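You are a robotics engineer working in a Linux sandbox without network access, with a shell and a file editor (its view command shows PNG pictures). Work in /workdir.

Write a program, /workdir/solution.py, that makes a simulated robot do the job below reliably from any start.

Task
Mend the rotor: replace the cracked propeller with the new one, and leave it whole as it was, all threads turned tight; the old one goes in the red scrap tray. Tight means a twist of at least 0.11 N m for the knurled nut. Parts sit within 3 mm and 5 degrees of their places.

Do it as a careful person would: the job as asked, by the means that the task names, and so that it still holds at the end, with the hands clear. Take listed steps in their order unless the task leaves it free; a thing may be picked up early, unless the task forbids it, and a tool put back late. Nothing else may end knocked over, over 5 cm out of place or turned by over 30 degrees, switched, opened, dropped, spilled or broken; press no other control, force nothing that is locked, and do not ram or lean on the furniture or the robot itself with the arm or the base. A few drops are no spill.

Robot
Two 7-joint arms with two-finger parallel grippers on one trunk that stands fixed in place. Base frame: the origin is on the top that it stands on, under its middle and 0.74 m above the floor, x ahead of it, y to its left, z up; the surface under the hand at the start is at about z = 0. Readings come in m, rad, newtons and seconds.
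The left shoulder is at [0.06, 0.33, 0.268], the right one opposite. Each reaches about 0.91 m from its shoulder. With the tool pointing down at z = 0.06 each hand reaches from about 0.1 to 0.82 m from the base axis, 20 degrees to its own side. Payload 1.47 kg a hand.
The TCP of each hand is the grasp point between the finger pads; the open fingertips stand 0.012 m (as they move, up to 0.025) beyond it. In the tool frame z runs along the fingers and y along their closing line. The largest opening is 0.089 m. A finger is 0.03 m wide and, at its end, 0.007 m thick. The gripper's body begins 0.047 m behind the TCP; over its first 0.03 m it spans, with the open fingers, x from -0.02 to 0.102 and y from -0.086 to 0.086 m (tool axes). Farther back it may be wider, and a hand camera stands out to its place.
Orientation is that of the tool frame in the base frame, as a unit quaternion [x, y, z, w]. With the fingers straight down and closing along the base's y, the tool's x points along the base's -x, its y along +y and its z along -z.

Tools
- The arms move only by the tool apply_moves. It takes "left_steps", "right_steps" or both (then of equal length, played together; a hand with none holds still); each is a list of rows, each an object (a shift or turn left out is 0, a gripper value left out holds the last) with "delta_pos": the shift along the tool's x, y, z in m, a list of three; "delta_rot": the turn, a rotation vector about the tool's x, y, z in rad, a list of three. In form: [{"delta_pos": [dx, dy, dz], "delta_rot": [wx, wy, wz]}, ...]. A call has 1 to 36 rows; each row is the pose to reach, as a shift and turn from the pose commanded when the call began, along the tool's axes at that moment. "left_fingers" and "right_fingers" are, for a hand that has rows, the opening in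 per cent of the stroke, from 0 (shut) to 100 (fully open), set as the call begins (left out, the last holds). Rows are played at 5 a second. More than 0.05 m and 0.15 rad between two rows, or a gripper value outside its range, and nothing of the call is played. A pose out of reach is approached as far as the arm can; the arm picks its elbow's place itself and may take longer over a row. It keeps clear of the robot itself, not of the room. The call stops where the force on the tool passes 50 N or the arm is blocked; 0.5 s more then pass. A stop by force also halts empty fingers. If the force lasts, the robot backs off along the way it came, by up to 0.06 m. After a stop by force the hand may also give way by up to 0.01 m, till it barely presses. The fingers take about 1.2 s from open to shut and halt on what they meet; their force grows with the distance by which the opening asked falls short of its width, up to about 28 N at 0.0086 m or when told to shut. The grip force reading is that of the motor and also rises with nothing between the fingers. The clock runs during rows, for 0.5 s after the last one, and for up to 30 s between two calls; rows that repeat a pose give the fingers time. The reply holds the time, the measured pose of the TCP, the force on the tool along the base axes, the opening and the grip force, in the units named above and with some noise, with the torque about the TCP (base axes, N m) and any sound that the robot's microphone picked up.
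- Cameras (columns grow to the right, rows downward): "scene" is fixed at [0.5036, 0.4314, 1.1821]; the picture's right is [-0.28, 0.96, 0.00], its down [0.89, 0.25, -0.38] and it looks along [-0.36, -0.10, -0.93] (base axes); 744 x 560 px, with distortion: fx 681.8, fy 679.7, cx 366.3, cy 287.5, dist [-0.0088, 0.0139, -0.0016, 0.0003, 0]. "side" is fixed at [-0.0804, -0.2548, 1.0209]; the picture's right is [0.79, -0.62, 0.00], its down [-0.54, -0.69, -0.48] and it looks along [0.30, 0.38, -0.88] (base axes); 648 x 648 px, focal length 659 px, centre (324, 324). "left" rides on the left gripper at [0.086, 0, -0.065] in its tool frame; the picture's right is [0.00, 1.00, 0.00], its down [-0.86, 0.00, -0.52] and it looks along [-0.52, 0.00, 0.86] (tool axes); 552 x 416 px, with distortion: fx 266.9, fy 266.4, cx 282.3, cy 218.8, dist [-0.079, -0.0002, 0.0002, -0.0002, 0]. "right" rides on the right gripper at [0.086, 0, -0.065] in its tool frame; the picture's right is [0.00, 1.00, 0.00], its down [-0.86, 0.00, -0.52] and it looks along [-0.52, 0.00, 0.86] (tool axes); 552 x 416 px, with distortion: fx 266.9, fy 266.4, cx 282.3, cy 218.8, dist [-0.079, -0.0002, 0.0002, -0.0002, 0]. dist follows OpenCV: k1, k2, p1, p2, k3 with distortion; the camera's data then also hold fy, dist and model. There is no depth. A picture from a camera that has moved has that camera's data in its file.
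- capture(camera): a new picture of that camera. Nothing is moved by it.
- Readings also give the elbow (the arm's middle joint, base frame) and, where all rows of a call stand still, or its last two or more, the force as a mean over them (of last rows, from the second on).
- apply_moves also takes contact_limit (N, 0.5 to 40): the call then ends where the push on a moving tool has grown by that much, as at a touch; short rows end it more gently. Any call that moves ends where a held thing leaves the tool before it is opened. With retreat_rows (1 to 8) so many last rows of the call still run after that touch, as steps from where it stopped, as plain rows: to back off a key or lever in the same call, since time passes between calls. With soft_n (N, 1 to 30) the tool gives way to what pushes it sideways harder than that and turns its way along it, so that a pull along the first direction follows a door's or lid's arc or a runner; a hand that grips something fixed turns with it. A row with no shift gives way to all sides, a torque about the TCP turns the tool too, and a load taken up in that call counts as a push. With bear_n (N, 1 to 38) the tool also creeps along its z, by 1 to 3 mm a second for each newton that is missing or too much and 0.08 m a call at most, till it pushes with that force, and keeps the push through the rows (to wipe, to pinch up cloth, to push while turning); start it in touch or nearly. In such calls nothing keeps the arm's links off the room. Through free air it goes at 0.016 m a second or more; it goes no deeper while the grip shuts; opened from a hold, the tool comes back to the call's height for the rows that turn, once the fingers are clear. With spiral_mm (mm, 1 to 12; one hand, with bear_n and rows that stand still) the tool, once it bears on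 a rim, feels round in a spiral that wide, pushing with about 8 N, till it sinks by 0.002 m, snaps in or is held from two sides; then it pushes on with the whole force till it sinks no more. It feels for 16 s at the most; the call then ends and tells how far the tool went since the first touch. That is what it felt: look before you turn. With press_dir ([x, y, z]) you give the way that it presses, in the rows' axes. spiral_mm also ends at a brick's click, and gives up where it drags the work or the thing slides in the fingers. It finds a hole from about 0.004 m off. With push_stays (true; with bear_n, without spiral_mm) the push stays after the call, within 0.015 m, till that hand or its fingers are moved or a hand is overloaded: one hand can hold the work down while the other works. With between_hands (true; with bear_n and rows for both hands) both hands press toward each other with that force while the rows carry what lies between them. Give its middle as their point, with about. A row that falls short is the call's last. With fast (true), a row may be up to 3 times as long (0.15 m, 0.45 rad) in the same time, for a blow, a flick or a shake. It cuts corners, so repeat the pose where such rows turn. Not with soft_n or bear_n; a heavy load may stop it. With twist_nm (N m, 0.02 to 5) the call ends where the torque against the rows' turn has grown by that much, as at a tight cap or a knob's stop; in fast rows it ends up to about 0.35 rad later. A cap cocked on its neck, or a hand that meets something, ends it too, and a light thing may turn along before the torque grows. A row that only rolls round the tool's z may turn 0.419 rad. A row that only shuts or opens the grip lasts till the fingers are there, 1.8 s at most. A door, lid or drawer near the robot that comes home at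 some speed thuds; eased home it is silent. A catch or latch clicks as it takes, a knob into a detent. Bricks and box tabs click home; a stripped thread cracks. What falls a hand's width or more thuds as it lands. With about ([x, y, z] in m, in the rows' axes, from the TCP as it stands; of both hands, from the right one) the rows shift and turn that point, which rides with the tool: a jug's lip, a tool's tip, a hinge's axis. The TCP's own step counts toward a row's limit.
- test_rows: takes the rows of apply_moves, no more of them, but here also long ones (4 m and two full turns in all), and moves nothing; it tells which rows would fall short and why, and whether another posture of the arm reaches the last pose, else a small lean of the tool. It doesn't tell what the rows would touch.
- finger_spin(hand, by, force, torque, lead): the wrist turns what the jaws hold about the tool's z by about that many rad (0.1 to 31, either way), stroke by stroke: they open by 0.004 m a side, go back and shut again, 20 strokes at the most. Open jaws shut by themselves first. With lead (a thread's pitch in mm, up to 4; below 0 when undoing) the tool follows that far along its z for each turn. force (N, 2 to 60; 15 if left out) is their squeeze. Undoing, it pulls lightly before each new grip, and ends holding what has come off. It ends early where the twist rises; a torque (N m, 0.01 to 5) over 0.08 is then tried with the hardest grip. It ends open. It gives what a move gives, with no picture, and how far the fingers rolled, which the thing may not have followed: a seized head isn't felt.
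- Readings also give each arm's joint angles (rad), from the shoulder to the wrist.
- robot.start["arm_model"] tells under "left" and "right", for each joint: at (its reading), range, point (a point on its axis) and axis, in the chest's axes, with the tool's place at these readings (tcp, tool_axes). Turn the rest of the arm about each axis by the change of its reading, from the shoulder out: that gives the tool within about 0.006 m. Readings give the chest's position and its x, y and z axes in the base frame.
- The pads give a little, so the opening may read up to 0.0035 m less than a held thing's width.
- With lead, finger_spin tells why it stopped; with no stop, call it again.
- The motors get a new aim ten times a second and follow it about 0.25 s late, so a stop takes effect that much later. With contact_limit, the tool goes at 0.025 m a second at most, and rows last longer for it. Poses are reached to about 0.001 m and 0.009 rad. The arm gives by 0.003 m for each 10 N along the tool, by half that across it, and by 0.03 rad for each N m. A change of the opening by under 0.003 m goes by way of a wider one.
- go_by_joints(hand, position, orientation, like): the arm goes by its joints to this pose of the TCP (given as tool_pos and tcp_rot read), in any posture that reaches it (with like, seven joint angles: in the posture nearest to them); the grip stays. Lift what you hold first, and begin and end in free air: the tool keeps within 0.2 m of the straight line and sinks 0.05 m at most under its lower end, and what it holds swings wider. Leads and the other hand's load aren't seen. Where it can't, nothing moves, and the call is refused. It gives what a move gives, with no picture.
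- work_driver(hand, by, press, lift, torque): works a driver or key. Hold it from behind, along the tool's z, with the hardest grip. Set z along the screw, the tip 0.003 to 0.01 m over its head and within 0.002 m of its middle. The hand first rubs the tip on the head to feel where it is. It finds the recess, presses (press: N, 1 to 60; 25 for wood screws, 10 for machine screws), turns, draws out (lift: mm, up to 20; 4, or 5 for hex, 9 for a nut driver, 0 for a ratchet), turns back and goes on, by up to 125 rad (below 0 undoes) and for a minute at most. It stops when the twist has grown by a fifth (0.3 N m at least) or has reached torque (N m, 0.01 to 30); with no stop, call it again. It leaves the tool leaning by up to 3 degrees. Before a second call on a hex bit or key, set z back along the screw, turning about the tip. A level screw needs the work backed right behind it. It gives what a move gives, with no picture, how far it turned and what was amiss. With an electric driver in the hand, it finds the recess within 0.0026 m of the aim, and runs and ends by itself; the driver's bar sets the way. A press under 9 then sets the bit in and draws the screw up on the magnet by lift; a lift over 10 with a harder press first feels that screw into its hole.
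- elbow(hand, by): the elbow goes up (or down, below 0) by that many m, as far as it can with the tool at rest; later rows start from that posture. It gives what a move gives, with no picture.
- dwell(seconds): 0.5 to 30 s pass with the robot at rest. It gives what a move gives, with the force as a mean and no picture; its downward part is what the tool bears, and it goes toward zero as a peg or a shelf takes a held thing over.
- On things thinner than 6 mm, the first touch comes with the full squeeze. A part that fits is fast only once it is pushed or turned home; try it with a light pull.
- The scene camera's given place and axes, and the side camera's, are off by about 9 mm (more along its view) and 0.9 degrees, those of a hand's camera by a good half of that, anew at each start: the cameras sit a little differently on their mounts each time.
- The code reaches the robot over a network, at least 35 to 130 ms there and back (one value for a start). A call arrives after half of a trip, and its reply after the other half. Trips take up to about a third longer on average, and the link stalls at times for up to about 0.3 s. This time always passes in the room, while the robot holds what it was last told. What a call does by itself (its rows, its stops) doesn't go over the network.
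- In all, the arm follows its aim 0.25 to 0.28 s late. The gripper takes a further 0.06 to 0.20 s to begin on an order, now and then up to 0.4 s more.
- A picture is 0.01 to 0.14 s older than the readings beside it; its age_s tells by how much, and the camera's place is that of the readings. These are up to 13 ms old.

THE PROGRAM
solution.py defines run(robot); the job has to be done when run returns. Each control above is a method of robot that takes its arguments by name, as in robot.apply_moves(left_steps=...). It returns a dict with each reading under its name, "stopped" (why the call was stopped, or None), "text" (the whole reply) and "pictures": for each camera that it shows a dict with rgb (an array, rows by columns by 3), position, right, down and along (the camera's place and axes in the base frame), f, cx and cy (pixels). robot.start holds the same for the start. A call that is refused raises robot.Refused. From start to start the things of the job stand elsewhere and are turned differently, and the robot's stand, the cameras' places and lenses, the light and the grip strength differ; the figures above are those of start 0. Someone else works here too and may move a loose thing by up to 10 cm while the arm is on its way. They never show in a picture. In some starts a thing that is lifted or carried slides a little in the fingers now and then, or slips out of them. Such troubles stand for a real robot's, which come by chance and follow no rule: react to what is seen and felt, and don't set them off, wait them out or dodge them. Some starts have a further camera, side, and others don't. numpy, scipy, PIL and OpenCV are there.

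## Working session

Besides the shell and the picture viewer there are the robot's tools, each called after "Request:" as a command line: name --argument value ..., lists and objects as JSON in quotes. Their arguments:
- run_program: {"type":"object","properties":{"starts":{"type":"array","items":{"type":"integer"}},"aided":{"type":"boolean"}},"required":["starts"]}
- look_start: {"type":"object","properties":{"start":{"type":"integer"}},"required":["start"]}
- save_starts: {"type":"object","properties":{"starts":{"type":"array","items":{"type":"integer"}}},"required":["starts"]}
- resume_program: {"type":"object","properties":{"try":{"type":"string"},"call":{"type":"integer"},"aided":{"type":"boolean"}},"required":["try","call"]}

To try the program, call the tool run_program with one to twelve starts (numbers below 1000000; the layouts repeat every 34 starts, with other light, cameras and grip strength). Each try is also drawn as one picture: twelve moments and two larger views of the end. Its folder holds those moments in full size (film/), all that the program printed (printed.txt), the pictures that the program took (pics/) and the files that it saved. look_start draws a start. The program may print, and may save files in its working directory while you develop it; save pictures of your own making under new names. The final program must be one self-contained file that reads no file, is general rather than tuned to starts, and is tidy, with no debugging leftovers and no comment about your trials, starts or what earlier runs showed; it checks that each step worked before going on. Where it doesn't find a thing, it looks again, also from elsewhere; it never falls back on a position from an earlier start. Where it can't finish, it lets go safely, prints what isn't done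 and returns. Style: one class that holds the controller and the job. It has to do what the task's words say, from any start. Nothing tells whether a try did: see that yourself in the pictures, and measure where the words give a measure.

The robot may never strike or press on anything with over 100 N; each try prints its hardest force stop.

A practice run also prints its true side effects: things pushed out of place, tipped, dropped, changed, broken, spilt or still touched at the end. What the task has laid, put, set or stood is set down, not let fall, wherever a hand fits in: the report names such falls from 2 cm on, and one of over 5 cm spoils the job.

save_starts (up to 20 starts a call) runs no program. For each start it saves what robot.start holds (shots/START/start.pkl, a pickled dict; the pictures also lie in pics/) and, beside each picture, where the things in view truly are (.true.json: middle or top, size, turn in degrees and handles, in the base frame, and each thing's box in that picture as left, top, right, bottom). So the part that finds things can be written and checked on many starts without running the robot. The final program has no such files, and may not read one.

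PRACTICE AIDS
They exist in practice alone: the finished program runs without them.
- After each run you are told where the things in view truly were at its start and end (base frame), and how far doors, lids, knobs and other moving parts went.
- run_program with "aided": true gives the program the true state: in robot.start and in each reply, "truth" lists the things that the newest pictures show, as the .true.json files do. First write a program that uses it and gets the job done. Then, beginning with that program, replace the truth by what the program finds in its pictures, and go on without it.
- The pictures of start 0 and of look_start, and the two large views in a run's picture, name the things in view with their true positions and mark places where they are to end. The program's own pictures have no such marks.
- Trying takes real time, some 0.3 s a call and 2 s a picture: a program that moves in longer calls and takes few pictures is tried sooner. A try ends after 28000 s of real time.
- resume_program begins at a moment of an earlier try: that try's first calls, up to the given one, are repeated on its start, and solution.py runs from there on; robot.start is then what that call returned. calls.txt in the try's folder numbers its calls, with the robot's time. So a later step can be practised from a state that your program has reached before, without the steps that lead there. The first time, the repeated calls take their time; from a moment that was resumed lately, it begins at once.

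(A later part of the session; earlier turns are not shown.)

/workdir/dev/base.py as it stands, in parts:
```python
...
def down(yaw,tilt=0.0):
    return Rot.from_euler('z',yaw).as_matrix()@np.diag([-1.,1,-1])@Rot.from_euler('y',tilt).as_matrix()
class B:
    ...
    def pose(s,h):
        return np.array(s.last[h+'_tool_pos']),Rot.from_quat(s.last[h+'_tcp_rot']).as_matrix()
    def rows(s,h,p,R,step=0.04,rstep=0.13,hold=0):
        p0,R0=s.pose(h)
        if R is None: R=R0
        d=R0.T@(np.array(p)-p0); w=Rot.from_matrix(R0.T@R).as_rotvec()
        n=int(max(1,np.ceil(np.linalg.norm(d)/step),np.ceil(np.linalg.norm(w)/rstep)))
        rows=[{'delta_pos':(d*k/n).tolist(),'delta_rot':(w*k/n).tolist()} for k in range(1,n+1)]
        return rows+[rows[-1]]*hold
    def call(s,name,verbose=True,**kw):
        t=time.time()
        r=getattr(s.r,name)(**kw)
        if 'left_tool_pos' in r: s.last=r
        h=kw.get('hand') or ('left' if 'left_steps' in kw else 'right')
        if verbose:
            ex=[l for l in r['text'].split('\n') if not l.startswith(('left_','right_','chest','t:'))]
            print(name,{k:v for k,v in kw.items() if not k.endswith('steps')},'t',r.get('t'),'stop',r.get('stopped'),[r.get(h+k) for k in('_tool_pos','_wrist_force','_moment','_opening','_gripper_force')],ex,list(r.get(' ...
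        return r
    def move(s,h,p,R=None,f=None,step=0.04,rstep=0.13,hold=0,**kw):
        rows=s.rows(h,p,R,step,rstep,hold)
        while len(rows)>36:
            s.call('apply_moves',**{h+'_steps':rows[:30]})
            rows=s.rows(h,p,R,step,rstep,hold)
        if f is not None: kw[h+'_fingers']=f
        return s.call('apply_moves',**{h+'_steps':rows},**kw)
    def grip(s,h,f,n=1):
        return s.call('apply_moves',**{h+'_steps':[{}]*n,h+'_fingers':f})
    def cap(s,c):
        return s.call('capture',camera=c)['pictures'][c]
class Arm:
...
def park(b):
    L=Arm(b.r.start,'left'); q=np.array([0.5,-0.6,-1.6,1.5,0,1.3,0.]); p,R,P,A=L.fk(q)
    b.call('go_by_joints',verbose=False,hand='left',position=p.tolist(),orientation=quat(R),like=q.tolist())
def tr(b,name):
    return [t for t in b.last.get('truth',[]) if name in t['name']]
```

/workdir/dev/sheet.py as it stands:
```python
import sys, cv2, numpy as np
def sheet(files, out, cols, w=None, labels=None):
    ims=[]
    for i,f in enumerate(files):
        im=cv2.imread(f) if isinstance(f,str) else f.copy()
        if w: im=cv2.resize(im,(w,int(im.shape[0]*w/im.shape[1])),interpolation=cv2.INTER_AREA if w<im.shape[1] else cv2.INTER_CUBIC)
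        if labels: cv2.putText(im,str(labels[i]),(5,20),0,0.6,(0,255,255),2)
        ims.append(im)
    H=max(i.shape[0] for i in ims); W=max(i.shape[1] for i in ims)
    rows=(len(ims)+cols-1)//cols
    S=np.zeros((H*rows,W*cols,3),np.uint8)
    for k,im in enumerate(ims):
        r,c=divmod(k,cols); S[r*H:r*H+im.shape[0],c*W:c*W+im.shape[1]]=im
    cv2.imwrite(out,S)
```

```bash
cd /workdir; cat > dev/last.sh <<'E'
#!/bin/bash
# last.sh [glob] [cols] [w]
cd /workdir; d=$(ls -d runs/* | tail -1); echo $d
cd dev; python3 -c "
from sheet import *
import glob,os
fs=[f for f in sorted(glob.glob('../$d/pics/${1:-*}.png')) if '/000_' not in f]
if fs: sheet(fs,'/tmp/a.png',${2:-3},${3:-552},[os.path.basename(f)[:-4] for f in fs])"
E
chmod +x dev/last.sh; dev/last.sh;  d=$(ls -d runs/* | tail -1); grep -v "^capture" $d/printed.txt | sed 's/"right joints allow[^"]*"//' | cut -c1-260
```

```text
runs/007_start1
apply_moves {'right_fingers': 100} t 7.0 stop None [[0.2998, 0.0798, 0.2001], [-0.1, -0.4, 0.0], [0.02, -0.01, 0.02], 0.0889, 0.1] [] [] 1.9s
apply_moves {'right_fingers': 100} t 9.3 stop None [[0.3019, 0.0818, 0.0361], [0.0, -0.7, -0.3], [0.01, 0.02, 0.01], 0.0889, 0.0] [] [] 1.7s
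apply_moves {'contact_limit': 3} t 12.7 stop stopped in row 14 (right hand): the force on the tool changed by as much as was asked; the commanded pose now lies on the row's line, as far along as the tool got [[0.2989, 0.0804, 0.0123], [0.3, 0.3, 0.1], [0.02, 0
dwell {'seconds': 0.5} t 13.8 stop None [[0.2999, 0.0795, 0.0124], [-1.0, 0.5, 1.2], [-0.03, 0.01, -0.04], 0.0889, 0.1] [] [] 1.1s
apply_moves {'right_fingers': 70} t 15.4 stop None [[0.2981, 0.0814, 0.0342], [0.1, -0.4, -0.7], [-0.02, -0.04, -0.04], 0.0622, 0.0] [] [] 1.6s
apply_moves {'contact_limit': 3} t 17.9 stop stopped in row 10 (right hand): the force on the tool changed by as much as was asked; the commanded pose now lies on the row's line, as far along as the tool got [[0.299, 0.0805, 0.0207], [-0.3, -0.8, 1.2], [0.0, -
dwell {'seconds': 0.5} t 19.0 stop None [[0.3002, 0.0805, 0.0205], [0.7, -0.2, -0.3], [-0.01, -0.01, -0.02], 0.0622, 0.1] [] [] 1.4s
apply_moves {'right_fingers': 45} t 20.6 stop None [[0.2994, 0.0798, 0.0349], [0.5, -1.0, -0.1], [-0.01, 0.0, -0.02], 0.04, 0.0] [] [] 1.8s
apply_moves {'contact_limit': 3} t 22.8 stop stopped in row 8 (right hand): the force on the tool changed by as much as was asked; the commanded pose now lies on the row's line, as far along as the tool got [[0.3007, 0.0802, 0.0241], [0.6, -0.2, 0.3], [0.01, 0
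dwell {'seconds': 0.5} t 23.9 stop None [[0.2996, 0.0791, 0.0244], [0.9, -0.7, 0.7], [0.01, 0.01, -0.02], 0.04, 0.0] [] [] 0.9s
apply_moves {'right_fingers': 25} t 25.5 stop None [[0.3, 0.0797, 0.0341], [0.5, -0.3, 0.1], [0.03, 0.0, 0.01], 0.0219, 0.1] [] [] 1.8s
apply_moves {'contact_limit': 3} t 27.4 stop stopped in row 7 (right hand): the force on the tool changed by as much as was asked; the commanded pose now lies on the row's line, as far along as the tool got [[0.2998, 0.08, 0.0253], [1.2, 0.0, -0.7], [-0.02, 0.
dwell {'seconds': 0.5} t 28.5 stop None [[0.2997, 0.0798, 0.0253], [-0.6, -0.3, -0.2], [-0.01, 0.02, 0.01], 0.0219, 0.1] [] [] 0.7s
apply_moves {'right_fingers': 10} t 30.1 stop None [[0.3002, 0.0807, 0.0342], [0.0, -0.7, -0.7], [0.0, -0.02, -0.01], 0.008, 0.1] [] [] 1.1s
apply_moves {'contact_limit': 3} t 32.1 stop stopped in row 7 (right hand): the force on the tool changed by as much as was asked; the commanded pose now lies on the row's line, as far along as the tool got [[0.3005, 0.08, 0.0251], [0.8, 0.2, -0.6], [-0.01, -0
dwell {'seconds': 0.5} t 33.2 stop None [[0.3005, 0.0801, 0.0251], [0.1, 0.5, 0.7], [0.02, 0.03, 0.03], 0.008, 0.1] [] [] 1.1s
apply_moves {'right_fingers': 0} t 34.8 stop None [[0.3002, 0.0807, 0.0345], [-0.6, 1.0, -0.3], [0.02, 0.02, 0.0], 0.0, 22.7] [] [] 1.7s
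apply_moves {'contact_limit': 3} t 37.0 stop stopped in row 8 (right hand): the force on the tool changed by as much as was asked; the commanded pose now lies on the row's line, as far along as the tool got [[0.2998, 0.0802, 0.0243], [0.0, -0.3, 0.4], [-0.01, 
dwell {'seconds': 0.5} t 38.0 stop None [[0.2999, 0.0803, 0.0243], [-0.5, -0.1, 0.6], [0.02, -0.02, -0.04], 0.0, 23.0] [] [] 1.3s
apply_moves {'right_fingers': 60} t 40.0 stop None [[0.2977, 0.0791, 0.1987], [-0.2, -0.4, -0.1], [0.01, -0.05, 0.01], 0.0537, 0.0] [] [] 1.9s
apply_moves {} t 41.9 stop None [[0.2463, 0.297, 0.1812], [0.1, 0.6, -0.3], [0.01, -0.02, -0.02], 0.0537, 0.1] [] [] 1.8s
apply_moves {} t 45.0 stop None [[0.2596, 0.2033, 0.1222], [-0.1, 0.2, -0.3], [-0.03, 0.04, 0.0], 0.0537, 0.0] [] [] 3.4s
apply_moves {} t 48.1 stop None [[0.2601, 0.1992, 0.1976], [0.0, -0.2, -0.4], [-0.01, -0.02, 0.02], 0.0537, 0.2] [] [] 3.0s
apply_moves {'right_fingers': 0} t 50.3 stop None [[0.2491, 0.3004, 0.1777], [-0.2, 0.2, 0.3], [0.02, 0.04, 0.01], 0.0001, 22.5] [] [] 2.4s
apply_moves {'contact_limit': 3} t 55.1 stop stopped in row 21 (right hand): the force on the tool changed by as much as was asked; the commanded pose now lies on the row's line, as far along as the tool got [[0.2423, 0.3002, 0.1434], [-0.2, -0.2, 1.0], [0.01,
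dwell {'seconds': 0.5} t 56.1 stop None [[0.2424, 0.3002, 0.1434], [0.4, -1.0, 0.2], [0.01, -0.04, 0.02], 0.0001, 23.0] [] [] 1.8s
apply_moves {} t 57.1 stop None [[0.2446, 0.3003, 0.1698], [0.3, -0.6, -0.2], [-0.01, 0.01, 0.02], 0.0001, 23.1] [] [] 1.1s
apply_moves {'right_fingers': 35} t 59.3 stop None [[0.2446, 0.3003, 0.17], [-0.4, -0.4, -0.4], [-0.02, 0.03, 0.01], 0.0309, 0.1] [] [] 1.9s
apply_moves {'contact_limit': 3} t 65.2 stop stopped in row 26 (right hand): the force on the tool changed by as much as was asked; the commanded pose now lies on the row's line, as far along as the tool got [[0.2451, 0.3002, 0.1252], [-0.4, -1.0, 0.7], [-0.03
dwell {'seconds': 0.5} t 66.2 stop None [[0.2451, 0.3002, 0.1252], [0.8, -0.8, 1.1], [-0.02, 0.01, -0.01], 0.0309, 0.2] [] [] 1.9s
apply_moves {} t 67.0 stop None [[0.2442, 0.2999, 0.1294], [0.5, -0.5, -0.6], [0.01, -0.01, -0.02], 0.0309, 0.0] [] [] 0.9s
apply_moves {'right_fingers': 0} t 68.3 stop None [[0.245, 0.3, 0.1291], [-0.3, -0.4, 0.3], [0.0, -0.04, 0.0], 0.0239, 27.7] [] [] 1.3s
apply_moves {'contact_limit': 8} t 70.0 stop stopped in row 5 (right hand): the force on the tool changed by as much as was asked; the commanded pose now lies on the row's line, as far along as the tool got [[0.245, 0.3, 0.1291], [0.1, 1.4, -0.2], [-0.01, 0.01
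dwell {'seconds': 0.5} t 71.1 stop None [[0.245, 0.3, 0.1291], [2.5, 0.6, -1.5], [-0.01, -0.02, 0.03], 0.0239, 27.8] [] [] 1.3s
[{'name': 'spinner', 'centre': [0.245, 0.3, 0.091], 'size': [0.074, 0.074, 0.055], 'yaw': -90.0, 'tilt': 0, 'foot_top_z': [0.064, 0.119]}]
```

View /tmp/a.png

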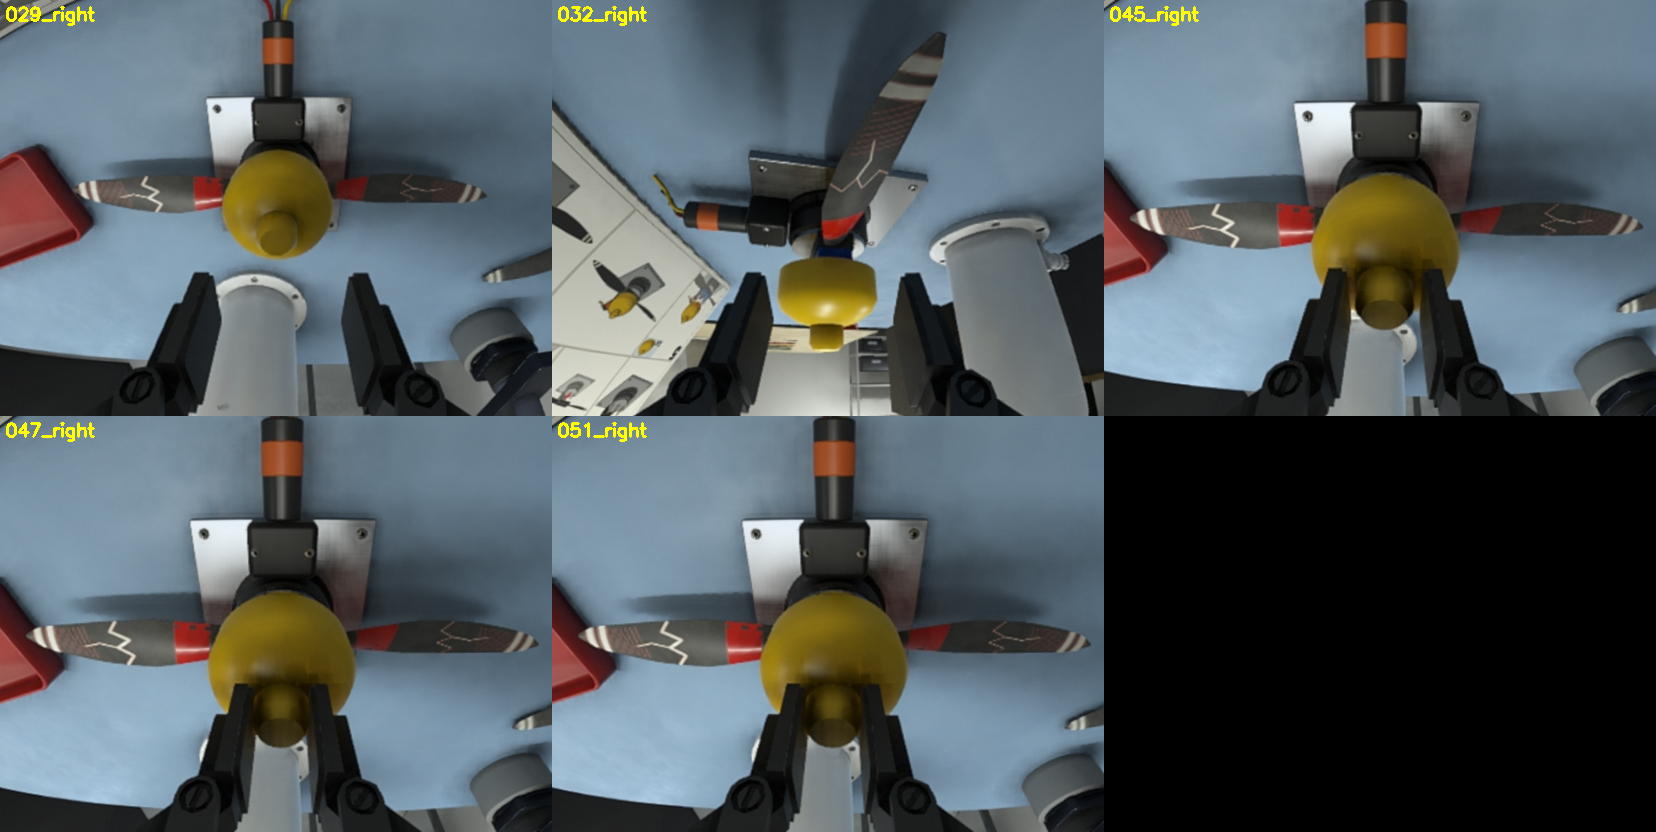

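```bash
cd /workdir; python3 - <<'E'
s=open('dev/base.py').read()
s=s.replace("""ex=[l for l in r['text'].split('\\n') if not l.startswith(('left_','right_','chest','t:'))]""","""ex=[l[:110] if l.startswith('stopped in row') else l for l in r['text'].split('\\n') if not l.startswith(('left_','right_','chest','t:','left joints','right joints'))]""")
s=s.replace("""'t',r.get('t'),'stop',r.get('stopped'),[r.get(h+k) for k in('_tool_pos','_wrist_force','_moment','_opening','_gripper_force')],ex,list(r.get('pictures',{})),'%.1fs'%(time.time()-t))""","""'t',r.get('t'),[r.get(h+k) for k in('_tool_pos','_wrist_force','_moment','_opening','_gripper_force')],'yaw %.1f'%s.yaw(h),ex,'%.1fs'%(time.time()-t))""")
s=s.replace("    def rows(","    def yaw(s,h):\n        R=s.pose(h)[1]; return np.degrees(np.arctan2(-R[1,0],-R[0,0]))\n    def rows(")
s=s.replace("return s.call('capture',camera=c)['pictures'][c]","r=s.call('capture',verbose=False,camera=c); s.truth=r.get('truth',[]); return r['pictures'][c]")
s=s.replace("[t for t in b.last.get('truth',[]) if name in t['name']]","[(t['name'],t.get('centre'),t['size'],t['yaw'],t.get('tilt')) for t in b.truth if name in t['name']]")
open('dev/base.py','w').write(s)
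E
cat > dev/e5.py <<'E'
def run(robot):
    b=B(robot); h='right'
    r=b.call('apply_moves',right_steps=[{'delta_rot':[0,0,-0.05*k]} for k in range(1,7)])
    b.cap(h); print(tr(b,'spinner'))
    for i in range(4):
        r=b.call('finger_spin',hand=h,by=-3.14,lead=-1.0)
        print(r['stopped'],{k:v for k,v in r.items() if k not in('text','truth') and not k.startswith(('left','right_','chest'))})
        b.cap(h); print(tr(b,'spinner'))
E
cat dev/base.py dev/e5.py > solution.py; tail -3 runs/007_start1/calls.txt
```

```text
38 70.0 s apply_moves
39 71.1 s dwell
40 71.2 s capture
```

Request:
resume_program --try "runs/007_start1" --call 40 --aided true

```text
start 1: the program ran to its end; ended at 173 s after 10 calls; force stops 0; side effects: none; picture: runs/008_start1/film.png
truly, at the start (base frame, m): new propeller middle [0.172, -0.106, 0.007], turned -67.0 degrees; clamp plate middle [0.245, 0.3, 0.059], turned -90.0 degrees; spinner middle [0.245, 0.3, 0.091], turned -90.0 degrees; cracked propeller middle [0.245, 0.3, 0.049], turned -90.0 degrees; red scrap tray top [0.173, 0.689, 0.004], turned -71.0 degrees; rotor leaflet middle [0.496, 0.386, 0.133], turned -80.0 degrees
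truly, at the end (base frame, m): new propeller middle [0.172, -0.106, 0.007], turned -67.0 degrees; spinner middle [0.245, 0.3, 0.091], turned 40.0 degrees; cracked propeller middle [0.245, 0.3, 0.049], turned -90.0 degrees; red scrap tray top [0.173, 0.689, 0.004], turned -71.0 degrees; rotor leaflet middle [0.496, 0.386, 0.133], turned -80.0 degrees; scrap tray middle [0.173, 0.689, 0.015], turned -71.0 degrees
apply_moves {} t 73.0 [[0.2446, 0.3, 0.1293], [1.0, 3.7, 0.1], [0.04, -0.01, -0.1], 0.0235, 27.3] yaw -162.8 [] 1.8s
[('spinner', [0.245, 0.3, 0.091], [0.074, 0.074, 0.055], -83.0, 0)]
finger_spin {'hand': 'right', 'by': -3.14, 'lead': -1.0} t 91.6 [[0.2455, 0.3009, 0.1294], [0.1, -0.1, 0.1], [0.0, 0.01, -0.02], 0.0354, 0.0] yaw 23.2 ['fingers rolled: -3.142', 'strokes: 3'] 23.6s
None {'stopped': None, 't': 91.6, 'fingers rolled': -3.142, 'strokes': 3, 'pictures': {}}
[('spinner', [0.245, 0.3, 0.091], [0.074, 0.074, 0.055], -50.0, 0)]
finger_spin {'hand': 'right', 'by': -3.14, 'lead': -1.0} t 118.5 [[0.2446, 0.3001, 0.1295], [-0.1, -1.0, 0.4], [-0.02, 0.02, 0.02], 0.0359, 0.1] yaw 22.4 ['fingers rolled: -3.142', 'strokes: 3'] 40.3s
None {'stopped': None, 't': 118.5, 'fingers rolled': -3.142, 'strokes': 3, 'pictures': {}}
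[('spinner', [0.245, 0.3, 0.091], [0.074, 0.074, 0.055], -21.0, 0)]
finger_spin {'hand': 'right', 'by': -3.14, 'lead': -1.0} t 145.4 [[0.2447, 0.3002, 0.13], [-0.1, -0.5, -0.8], [-0.01, -0.01, 0.03], 0.0359, 0.1] yaw 21.3 ['fingers rolled: -3.142', 'strokes: 3'] 35.3s
None {'stopped': None, 't': 145.4, 'fingers rolled': -3.142, 'strokes': 3, 'pictures': {}}
[('spinner', [0.245, 0.3, 0.091], [0.074, 0.074, 0.055], 8.0, 0)]
finger_spin {'hand': 'right', 'by': -3.14, 'lead': -1.0} t 173.0 [[0.2444, 0.2997, 0.1302], [-0.9, 0.8, -0.2], [0.0, -0.01, 0.0], 0.0351, 0.1] yaw 23.3 ['fingers rolled: -3.142', 'strokes: 3'] 36.8s
None {'stopped': None, 't': 173.0, 'fingers rolled': -3.142, 'strokes': 3, 'pictures': {}}
[('spinner', [0.245, 0.3, 0.091], [0.074, 0.074, 0.055], 40.0, 0)]
```

```bash
cd /workdir; cat > dev/e5.py <<'E'
def run(robot):
    b=B(robot); h='right'
    for i in range(3):
        r=b.call('apply_moves',right_steps=[{'delta_rot':[0,0,-0.1*k]} for k in range(1,5)])
        b.call('dwell',seconds=1)
        b.cap(h); print(tr(b,'spinner'))
    for lim in(12,18,25):
        p=b.pose(h)[0]
        b.move(h,p+[0,0,0.02],step=0.001,contact_limit=lim)
        b.call('dwell',seconds=0.5)
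        b.cap(h); print(tr(b,'spinner'))
E
cat dev/base.py dev/e5.py > solution.py
```

```text
(no output)
```

Request:
resume_program --try "runs/007_start1" --call 40 --aided true

```text
start 1: the program ran to its end; ended at 98 s after 18 calls; force stops 0; side effects: rotor spinner is still touched; picture: runs/009_start1/film.png
truly, at the start (base frame, m): new propeller middle [0.172, -0.106, 0.007], turned -67.0 degrees; clamp plate middle [0.245, 0.3, 0.059], turned -90.0 degrees; spinner middle [0.245, 0.3, 0.091], turned -90.0 degrees; cracked propeller middle [0.245, 0.3, 0.049], turned -90.0 degrees; red scrap tray top [0.173, 0.689, 0.004], turned -71.0 degrees; rotor leaflet middle [0.496, 0.386, 0.133], turned -80.0 degrees
truly, at the end (base frame, m): new propeller middle [0.172, -0.106, 0.007], turned -67.0 degrees; clamp plate middle [0.245, 0.3, 0.059], turned -90.0 degrees; knurled nut middle [0.245, 0.322, 0.073], turned -90.0 degrees; spinner middle [0.245, 0.3, 0.152], turned -69.0 degrees; cracked propeller middle [0.245, 0.3, 0.049], turned -90.0 degrees; red scrap tray top [0.173, 0.689, 0.004], turned -71.0 degrees; rotor leaflet middle [0.496, 0.386, 0.133], turned -80.0 degrees; scrap tray middle [0.173, 0.689, 0.015], turned -71.0 degrees
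apply_moves {} t 72.6 [[0.2447, 0.2999, 0.129], [0.1, 3.5, -0.7], [0.04, -0.01, -0.17], 0.0237, 28.2] yaw -157.5 [] 2.4s
dwell {'seconds': 1} t 74.2 [[0.2447, 0.2999, 0.129], [0.0, 3.3, 0.5], [0.03, -0.04, -0.08], 0.0237, 27.1] yaw -157.2 [] 2.2s
[('spinner', [0.245, 0.3, 0.091], [0.074, 0.074, 0.055], -83.0, 0)]
apply_moves {} t 75.7 [[0.2451, 0.3001, 0.129], [-0.2, 3.6, 0.2], [0.01, -0.01, -0.21], 0.0237, 27.8] yaw -134.4 [] 2.3s
dwell {'seconds': 1} t 77.3 [[0.2451, 0.3001, 0.129], [0.6, 2.8, -0.1], [0.03, -0.02, -0.12], 0.0237, 28.2] yaw -133.9 [] 2.7s
[('spinner', [0.245, 0.3, 0.091], [0.074, 0.074, 0.055], -76.0, 0)]
apply_moves {} t 78.8 [[0.2447, 0.2994, 0.1293], [-2.4, 1.7, 0.0], [0.0, -0.01, -0.16], 0.024, 28.0] yaw -111.4 [] 2.3s
dwell {'seconds': 1} t 80.3 [[0.2447, 0.2994, 0.1293], [-1.6, 0.8, -0.5], [0.0, 0.05, -0.01], 0.024, 27.8] yaw -111.3 [] 2.4s
[('spinner', [0.245, 0.3, 0.091], [0.074, 0.074, 0.055], -69.0, 0)]
apply_moves {'contact_limit': 12} t 85.0 [[0.2446, 0.299, 0.1491], [-0.5, -0.3, 0.2], [-0.01, -0.03, 0.01], 0.024, 28.0] yaw -111.3 ['heard: pop'] 7.3s
dwell {'seconds': 0.5} t 86.1 [[0.2446, 0.2989, 0.1491], [-0.5, -0.1, -0.6], [0.02, 0.0, 0.0], 0.024, 27.9] yaw -111.3 [] 2.3s
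[('spinner', [0.245, 0.299, 0.111], [0.074, 0.074, 0.055], -69.0, 1)]
apply_moves {'contact_limit': 18} t 90.8 [[0.2455, 0.2992, 0.1694], [-0.4, 0.0, -0.2], [-0.03, -0.02, 0.01], 0.024, 28.2] yaw -111.3 [] 6.0s
dwell {'seconds': 0.5} t 91.9 [[0.2453, 0.2993, 0.1696], [0.2, -0.5, -0.4], [0.0, 0.0, 0.02], 0.024, 27.8] yaw -111.3 [] 2.0s
[('spinner', [0.245, 0.3, 0.132], [0.074, 0.074, 0.055], -69.0, 1)]
apply_moves {'contact_limit': 25} t 96.6 [[0.2449, 0.2999, 0.1896], [-0.4, 0.2, 0.4], [0.0, 0.01, -0.01], 0.024, 28.1] yaw -111.3 [] 3.7s
dwell {'seconds': 0.5} t 97.7 [[0.2449, 0.2998, 0.1894], [1.1, -0.1, -1.1], [-0.01, -0.01, 0.0], 0.024, 27.9] yaw -111.3 [] 1.1s
[('spinner', [0.245, 0.3, 0.152], [0.074, 0.074, 0.055], -69.0, 1)]
```

```bash
cd /workdir; cat > dev/e6.py <<'E'
def run(robot):
    b=B(robot); h='right'; Y=-np.pi
    park(b)
    b.move(h,[0.3,0.08,0.3],down(-np.pi/2),f=40)
    b.move(h,[0.245,0.3,0.18],down(Y),hold=2)
    b.move(h,[0.245,0.3,0.129],down(Y),step=0.02,hold=2)
    b.grip(h,0)
    b.move(h,[0.245,0.3,0.149],step=0.002,contact_limit=20)
    b.move(h,[0.245,0.3,0.21],down(Y))
    b.cap(h); print(tr(b,'spinner'))
    b.move(h,[0.36,-0.05,0.21],down(Y))
    b.move(h,[0.36,-0.05,0.08],down(Y),hold=2)
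    b.move(h,[0.36,-0.05,0.055],down(Y),step=0.002,contact_limit=3)
    b.grip(h,45)
    b.move(h,[0.36,-0.05,0.2],down(Y))
    b.cap(h); print(tr(b,'spinner'))
    b.move(h,[0.245,0.3,0.2],down(Y),f=100)
    b.move(h,[0.245,0.3,0.11],down(Y),hold=2)
    b.cap(h); print(tr(b,''))
    b.move(h,[0.245,0.3,0.115],down(Y+np.pi/2),hold=2)
    b.cap(h)
    b.move(h,[0.245,0.3,0.115],down(Y),hold=2)
    b.move(h,[0.235,0.3,0.115],down(Y,-0.35),hold=2)
    b.cap(h)
    b.move(h,[0.245,0.3,0.12],down(Y),f=0,hold=5)
    for y in(0.3,0.322,0.278):
        b.move(h,[0.245,y,0.12],down(Y),hold=2)
        b.move(h,[0.245,y,0.09],step=0.002,contact_limit=3)
        b.move(h,[0.245,y,0.12],down(Y))
E
cat dev/base.py dev/e6.py > solution.py
```

```text
(no output)
```

Request:
run_program --starts '[1]' --aided true

```text
start 1: the program ran to its end; ended at 59 s after 32 calls; force stops 0; side effects: none; picture: runs/010_start1/film.png
truly, at the start (base frame, m): new propeller middle [0.172, -0.106, 0.007], turned -67.0 degrees; clamp plate middle [0.245, 0.3, 0.059], turned -90.0 degrees; spinner middle [0.245, 0.3, 0.091], turned -90.0 degrees; cracked propeller middle [0.245, 0.3, 0.049], turned -90.0 degrees; red scrap tray top [0.173, 0.689, 0.004], turned -71.0 degrees; rotor leaflet middle [0.496, 0.386, 0.133], turned -80.0 degrees
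truly, at the end (base frame, m): new propeller middle [0.172, -0.106, 0.007], turned -67.0 degrees; clamp plate middle [0.245, 0.3, 0.059], turned -90.0 degrees; knurled nut middle [0.245, 0.322, 0.073], turned -90.0 degrees; knurled nut middle [0.245, 0.278, 0.073], turned -90.0 degrees; spinner middle [0.363, -0.05, 0.028], turned -90.0 degrees; cracked propeller middle [0.245, 0.3, 0.049], turned -90.0 degrees; red scrap tray top [0.173, 0.689, 0.004], turned -71.0 degrees; rotor leaflet middle [0.496, 0.386, 0.133], turned -80.0 degrees; scrap tray middle [0.173, 0.689, 0.015], turned -71.0 degrees
.3, 0.059], [0.064, 0.024, 0.008], -90.0, 0), ('knurled nut', [0.245, 0.322, 0.073], [0.022, 0.022, 0.019], -90.0, 0), ('knurled nut', [0.245, 0.278, 0.073], [0.022, 0.022, 0.019], -90.0, 0), ('spinner', [0.363, -0.05, 0.028], [0.074, 0.074, 0.055], -90.0, 0), ('cracked propeller', [0.245, 0.3, 0.049], [0.34, 0.034, 0.013], -90.0, 0), ('red scrap tray', None, [0.362, 0.092], -71.0, None), ('rotor leaflet', [0.496, 0.386, 0.133], [0.42, 0.193, 0.265], -80.0, 0), ('scrap tray', [0.173, 0.689, 0.015], [0.37, 0.1, 0.03], -71.0, 0)]
apply_moves {} t 36.5 [[0.2455, 0.299, 0.1159], [0.7, -0.1, -1.4], [0.02, 0.0, 0.03], 0.0889, 0.1] yaw -90.2 [] 2.0s
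apply_moves {} t 40.2 [[0.2439, 0.2998, 0.1148], [-0.3, 0.3, 0.5], [0.04, 0.02, -0.01], 0.0889, 0.1] yaw -180.0 [] 2.1s
apply_moves {} t 41.8 [[0.2362, 0.3, 0.1159], [-0.5, 0.1, 0.0], [0.01, 0.04, 0.01], 0.0889, 0.2] yaw -179.9 [] 0.9s
apply_moves {'right_fingers': 0} t 44.1 [[0.2444, 0.3008, 0.1194], [0.1, 0.3, -1.2], [0.01, 0.0, 0.0], 0.0001, 20.6] yaw -180.0 [] 2.0s
apply_moves {} t 45.3 [[0.2449, 0.2996, 0.1201], [-0.4, 0.5, -0.6], [0.01, -0.01, 0.0], 0.0001, 20.1] yaw -180.0 [] 0.9s
apply_moves {'contact_limit': 3} t 48.6 [[0.2449, 0.299, 0.0988], [-0.2, -0.4, 0.4], [-0.01, -0.02, 0.01], 0.0001, 20.1] yaw -180.0 ['stopped in row 14 (right hand): the force on the tool changed by as much as was asked; the commanded pose now '] 2.5s
apply_moves {} t 49.6 [[0.2453, 0.3003, 0.1213], [0.8, 0.6, 0.5], [-0.02, -0.01, 0.0], 0.0001, 21.0] yaw -180.0 [] 1.3s
apply_moves {} t 50.8 [[0.245, 0.3223, 0.1193], [-0.6, 1.2, 0.6], [0.0, -0.01, 0.01], 0.0001, 20.5] yaw -180.0 [] 1.3s
apply_moves {'contact_limit': 3} t 53.2 [[0.245, 0.3221, 0.1068], [-0.3, -0.4, -0.1], [0.0, 0.02, 0.01], 0.0001, 20.3] yaw -180.0 ['stopped in row 9 (right hand): the force on the tool changed by as much as was asked; the commanded pose now l'] 2.5s
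apply_moves {} t 54.0 [[0.2429, 0.3216, 0.1192], [0.3, -0.1, -0.5], [-0.02, 0.02, -0.03], 0.0001, 20.3] yaw -180.0 [] 1.0s
apply_moves {} t 55.4 [[0.2478, 0.2775, 0.12], [-0.3, 1.1, -1.1], [0.0, 0.0, 0.01], 0.0001, 20.1] yaw -180.0 [] 1.9s
apply_moves {'contact_limit': 3} t 57.8 [[0.2465, 0.2787, 0.1068], [1.2, -0.4, 1.1], [-0.01, -0.02, -0.02], 0.0001, 20.3] yaw -180.0 ['stopped in row 9 (right hand): the force on the tool changed by as much as was asked; the commanded pose now l'] 2.3s
apply_moves {} t 58.6 [[0.2452, 0.2765, 0.1193], [-0.7, 0.4, -0.1], [-0.01, 0.02, 0.01], 0.0001, 20.5] yaw -180.0 [] 1.1s
```

```bash
cd /workdir; dev/last.sh; d=$(ls -d runs/* | tail -1); head -20 $d/printed.txt | grep "contact\|\[('" | cut -c1-900; cd dev;  python3 -c "
from sheet import *
import glob,os
fs=sorted(glob.glob('../$d/pics/*right.png'))[-3:]
sheet([cv2.imread(f)[130:380,150:410] for f in fs],'/tmp/b.png',3,660)"
```

```text
runs/010_start1
apply_moves {'contact_limit': 20} t 16.2 [[0.2459, 0.2995, 0.1513], [-0.1, -0.5, -1.1], [0.0, 0.0, -0.01], 0.0241, 27.8] yaw 179.8 ['heard: pop'] 2.6s
[('spinner', [0.245, 0.301, 0.173], [0.074, 0.074, 0.055], -90.0, 0)]
apply_moves {'contact_limit': 3} t 24.4 [[0.3617, -0.0499, 0.0652], [-0.7, 0.5, 0.7], [0.04, 0.03, 0.03], 0.0241, 27.6] yaw 179.9 ['stopped in row 10 (right hand): the force on the tool changed by as much as was asked; the commanded pose now '] 1.8s
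[('spinner', [0.363, -0.05, 0.028], [0.074, 0.074, 0.055], -90.0, 0)]
[('new propeller', [0.172, -0.106, 0.007], [0.34, 0.034, 0.013], -67.0, 0), ('clamp plate', [0.245, 0.3, 0.059], [0.064, 0.024, 0.008], -90.0, 0), ('knurled nut', [0.245, 0.322, 0.073], [0.022, 0.022, 0.019], -90.0, 0), ('knurled nut', [0.245, 0.278, 0.073], [0.022, 0.022, 0.019], -90.0, 0), ('spinner', [0.363, -0.05, 0.028], [0.074, 0.074, 0.055], -90.0, 0), ('cracked propeller', [0.245, 0.3, 0.049], [0.34, 0.034, 0.013], -90.0, 0), ('red scrap tray', None, [0.362, 0.092], -71.0, None), ('rotor leaflet', [0.496, 0.386, 0.133], [0.42, 0.193, 0.265], -80.0, 0), ('scrap tray', [0.173, 0.689, 0.015], [0.37, 0.1, 0.03], -71.0, 0)]
```

View /tmp/b.png

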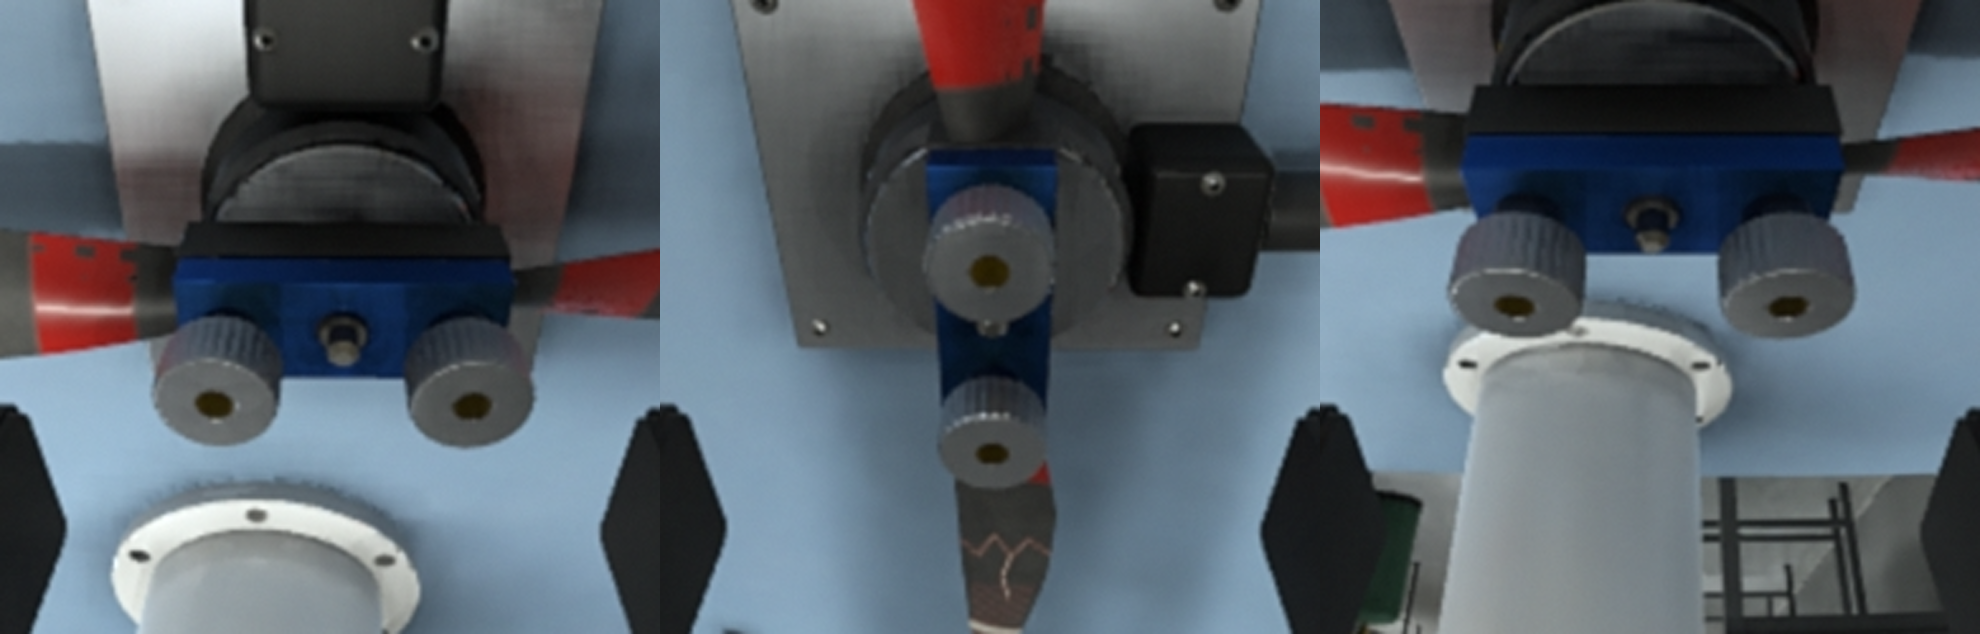

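```bash
cd /workdir; cat > dev/e7.py <<'E'
def run(robot):
    b=B(robot); h='right'; Y=-np.pi
    b.move(h,[0.245,0.278,0.12],down(Y-0.8),f=36,hold=3)
    b.move(h,[0.245,0.278,0.102],down(Y-0.8),step=0.004,hold=3)
    b.cap(h)
    r=b.call('finger_spin',hand=h,by=-1.5,lead=-1.0,force=60)
    b.cap(h); print(tr(b,'nut'))
    for i in range(5):
        r=b.call('finger_spin',hand=h,by=-6.28,lead=-1.0)
        print(r['stopped'])
        b.cap(h); print(tr(b,'nut'))
        if r['right_opening']<0.025: break
E
cat dev/base.py dev/e7.py > solution.py
```

```text
(no output)
```

Request:
resume_program --try "runs/010_start1" --call 32 --aided true

```text
start 1: the program ran to its end; ended at 234 s after 15 calls; force stops 0; side effects: none; picture: runs/011_start1/film.png
truly, at the start (base frame, m): new propeller middle [0.172, -0.106, 0.007], turned -67.0 degrees; clamp plate middle [0.245, 0.3, 0.059], turned -90.0 degrees; spinner middle [0.245, 0.3, 0.091], turned -90.0 degrees; cracked propeller middle [0.245, 0.3, 0.049], turned -90.0 degrees; red scrap tray top [0.173, 0.689, 0.004], turned -71.0 degrees; rotor leaflet middle [0.496, 0.386, 0.133], turned -80.0 degrees
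truly, at the end (base frame, m): new propeller middle [0.172, -0.106, 0.007], turned -67.0 degrees; clamp plate middle [0.245, 0.3, 0.059], turned -90.0 degrees; knurled nut middle [0.245, 0.322, 0.073], turned -90.0 degrees; knurled nut middle [0.245, 0.278, 0.078], turned -6.0 degrees; spinner middle [0.363, -0.05, 0.028], turned -90.0 degrees; cracked propeller middle [0.245, 0.3, 0.049], turned -90.0 degrees; red scrap tray top [0.173, 0.689, 0.004], turned -71.0 degrees; rotor leaflet middle [0.496, 0.386, 0.133], turned -80.0 degrees; scrap tray middle [0.173, 0.689, 0.015], turned -71.0 degrees
apply_moves {'right_fingers': 36} t 61.2 [[0.2437, 0.2791, 0.1211], [0.2, 0.5, 0.1], [-0.02, -0.04, 0.01], 0.0318, 0.0] yaw 134.1 [] 2.4s
apply_moves {} t 63.4 [[0.245, 0.2791, 0.1022], [-0.2, 0.0, 0.1], [0.01, 0.02, -0.02], 0.0318, 0.0] yaw 134.1 [] 1.9s
finger_spin {'hand': 'right', 'by': -1.5, 'lead': -1.0, 'force': 60} t 78.9 [[0.2443, 0.2777, 0.1021], [-0.6, 0.1, 0.4], [0.02, -0.02, 0.0], 0.0324, 0.1] yaw -140.7 ['fingers rolled: -1.501', 'strokes: 3'] 21.2s
[('knurled nut', [0.245, 0.322, 0.073], [0.022, 0.022, 0.019], -90.0, 0), ('knurled nut', [0.245, 0.278, 0.073], [0.022, 0.022, 0.019], -5.0, 0)]
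finger_spin {'hand': 'right', 'by': -6.28, 'lead': -1.0} t 104.0 [[0.2447, 0.2778, 0.1034], [0.0, -0.1, -0.5], [-0.01, -0.01, -0.01], 0.0324, 0.1] yaw 39.0 ['fingers rolled: -6.283', 'strokes: 3'] 29.3s
None
[('knurled nut', [0.245, 0.322, 0.073], [0.022, 0.022, 0.019], -90.0, 0), ('knurled nut', [0.245, 0.278, 0.074], [0.022, 0.022, 0.019], -6.0, 0)]
finger_spin {'hand': 'right', 'by': -6.28, 'lead': -1.0} t 136.3 [[0.2458, 0.2781, 0.1036], [0.2, -0.9, 0.8], [0.02, 0.0, -0.01], 0.0324, 0.0] yaw 39.4 ['fingers rolled: -6.283', 'strokes: 3'] 39.6s
None
[('knurled nut', [0.245, 0.322, 0.073], [0.022, 0.022, 0.019], -90.0, 0), ('knurled nut', [0.245, 0.278, 0.075], [0.022, 0.022, 0.019], -6.0, 0)]
finger_spin {'hand': 'right', 'by': -6.28, 'lead': -1.0} t 169.1 [[0.2452, 0.2776, 0.1041], [-0.3, 0.5, 0.0], [0.0, 0.0, -0.02], 0.0324, 0.0] yaw 38.8 ['fingers rolled: -6.283', 'strokes: 3'] 40.9s
None
[('knurled nut', [0.245, 0.322, 0.073], [0.022, 0.022, 0.019], -90.0, 0), ('knurled nut', [0.245, 0.278, 0.076], [0.022, 0.022, 0.019], -6.0, 0)]
finger_spin {'hand': 'right', 'by': -6.28, 'lead': -1.0} t 201.4 [[0.2453, 0.2778, 0.1054], [0.8, 0.8, 0.9], [-0.01, 0.0, 0.01], 0.0324, 0.0] yaw 39.0 ['fingers rolled: -6.283', 'strokes: 3'] 38.1s
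None
[('knurled nut', [0.245, 0.322, 0.073], [0.022, 0.022, 0.019], -90.0, 0), ('knurled nut', [0.245, 0.278, 0.077], [0.022, 0.022, 0.019], -7.0, 0)]
finger_spin {'hand': 'right', 'by': -6.28, 'lead': -1.0} t 233.4 [[0.2448, 0.2774, 0.1063], [-0.4, 0.2, 0.7], [0.01, -0.02, 0.01], 0.0324, 0.2] yaw 39.1 ['fingers rolled: -6.283', 'strokes: 3'] 43.3s
None
[('knurled nut', [0.245, 0.322, 0.073], [0.022, 0.022, 0.019], -90.0, 0), ('knurled nut', [0.245, 0.278, 0.078], [0.022, 0.022, 0.019], -6.0, 0)]
```

```bash
cd /workdir; tail -3 runs/011_start1/calls.txt; cat > dev/e8.py <<'E'
def run(robot):
    b=B(robot); h='right'; Y=-np.pi
    for i in range(6):
        r=b.call('finger_spin',hand=h,by=-6.28,lead=-1.0)
        print(r['stopped'])
        b.cap(h); print(tr(b,'nut'))
        if r['right_opening']<0.025: break
    p,R=b.pose(h)
    b.move(h,p+[0,0,0.02],step=0.002,contact_limit=6)
    b.cap(h); print(tr(b,'nut'))
    b.move(h,p+[0,0,0.02],down(Y),hold=2)
    b.cap(h); print(tr(b,'nut'))
E
cat dev/base.py dev/e8.py > solution.py
```

```text
45 201.5 s capture
46 233.4 s finger_spin
47 233.5 s capture
```

Request:
resume_program --try "runs/011_start1" --call 47 --aided true

```text
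start 1: the program ran to its end; ended at 287 s after 8 calls; force stops 0; side effects: rotor nut1 is still touched; picture: runs/012_start1/film.png
truly, at the start (base frame, m): new propeller middle [0.172, -0.106, 0.007], turned -67.0 degrees; clamp plate middle [0.245, 0.3, 0.059], turned -90.0 degrees; spinner middle [0.245, 0.3, 0.091], turned -90.0 degrees; cracked propeller middle [0.245, 0.3, 0.049], turned -90.0 degrees; red scrap tray top [0.173, 0.689, 0.004], turned -71.0 degrees; rotor leaflet middle [0.496, 0.386, 0.133], turned -80.0 degrees
truly, at the end (base frame, m): new propeller middle [0.172, -0.106, 0.007], turned -67.0 degrees; clamp plate middle [0.245, 0.3, 0.059], turned -90.0 degrees; knurled nut middle [0.245, 0.322, 0.073], turned -90.0 degrees; knurled nut middle [0.246, 0.278, 0.104], turned -124.0 degrees; spinner middle [0.363, -0.05, 0.028], turned -90.0 degrees; cracked propeller middle [0.245, 0.3, 0.049], turned -90.0 degrees; red scrap tray top [0.173, 0.689, 0.004], turned -71.0 degrees; rotor leaflet middle [0.496, 0.386, 0.133], turned -80.0 degrees; scrap tray middle [0.173, 0.689, 0.015], turned -71.0 degrees
finger_spin {'hand': 'right', 'by': -6.28, 'lead': -1.0} t 266.2 [[0.2454, 0.2778, 0.1082], [-0.5, -1.0, 0.4], [0.02, -0.01, -0.01], 0.0324, 0.0] yaw 39.5 ['fingers rolled: -6.283', 'strokes: 3'] 29.3s
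None
[('knurled nut', [0.245, 0.322, 0.073], [0.022, 0.022, 0.019], -90.0, 0), ('knurled nut', [0.245, 0.278, 0.079], [0.022, 0.022, 0.019], -6.0, 0)]
finger_spin {'hand': 'right', 'by': -6.28, 'lead': -1.0} t 282.6 [[0.2459, 0.2764, 0.1145], [-0.5, -0.1, 0.1], [-0.02, 0.03, -0.01], 0.0211, 28.0] yaw 69.5 ['fingers rolled: -3.665', 'strokes: 2', 'stopped: it has come off its thread and is still held'] 21.1s
it has come off its thread and is still held
[('knurled nut', [0.245, 0.322, 0.073], [0.022, 0.022, 0.019], -90.0, 0), ('knurled nut', [0.245, 0.278, 0.085], [0.022, 0.022, 0.019], -156.0, 7)]
apply_moves {'contact_limit': 6} t 285.5 [[0.246, 0.2765, 0.1343], [-0.6, -0.1, -1.1], [0.02, -0.02, 0.0], 0.0211, 27.9] yaw 69.5 [] 3.6s
[('knurled nut', [0.245, 0.322, 0.073], [0.022, 0.022, 0.019], -90.0, 0), ('knurled nut', [0.246, 0.278, 0.104], [0.022, 0.022, 0.019], -156.0, 7)]
apply_moves {} t 287.2 [[0.2463, 0.2771, 0.1342], [-0.9, -0.9, -1.3], [0.02, -0.05, 0.0], 0.0211, 27.6] yaw 101.4 ['right hand out of reach, approached as far as the arm can: row 5 (row 5: joint 7 at its end (1 is at the shoulder); short by 0.0 m and 0.087 rad)'] 3.2s
[('knurled nut', [0.245, 0.322, 0.073], [0.022, 0.022, 0.019], -90.0, 0), ('knurled nut', [0.246, 0.278, 0.104], [0.022, 0.022, 0.019], -124.0, 6)]
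```

```bash
cd /workdir; cat > dev/e9.py <<'E'
def run(robot):
    b=B(robot); h='right'
    print('T0',time.time())
    park(b)
    b.cap('scene')
    b.move(h,[0.3,0.08,0.32],down(-np.pi/2),f=100)
    b.move(h,[0.3,0.0,0.32],down(-np.pi,-0.45))
    b.cap(h)
    b.call('dwell',seconds=20)
    print('T1',time.time())
E
cat dev/base.py dev/e9.py > solution.py
```

```text
(no output)
```

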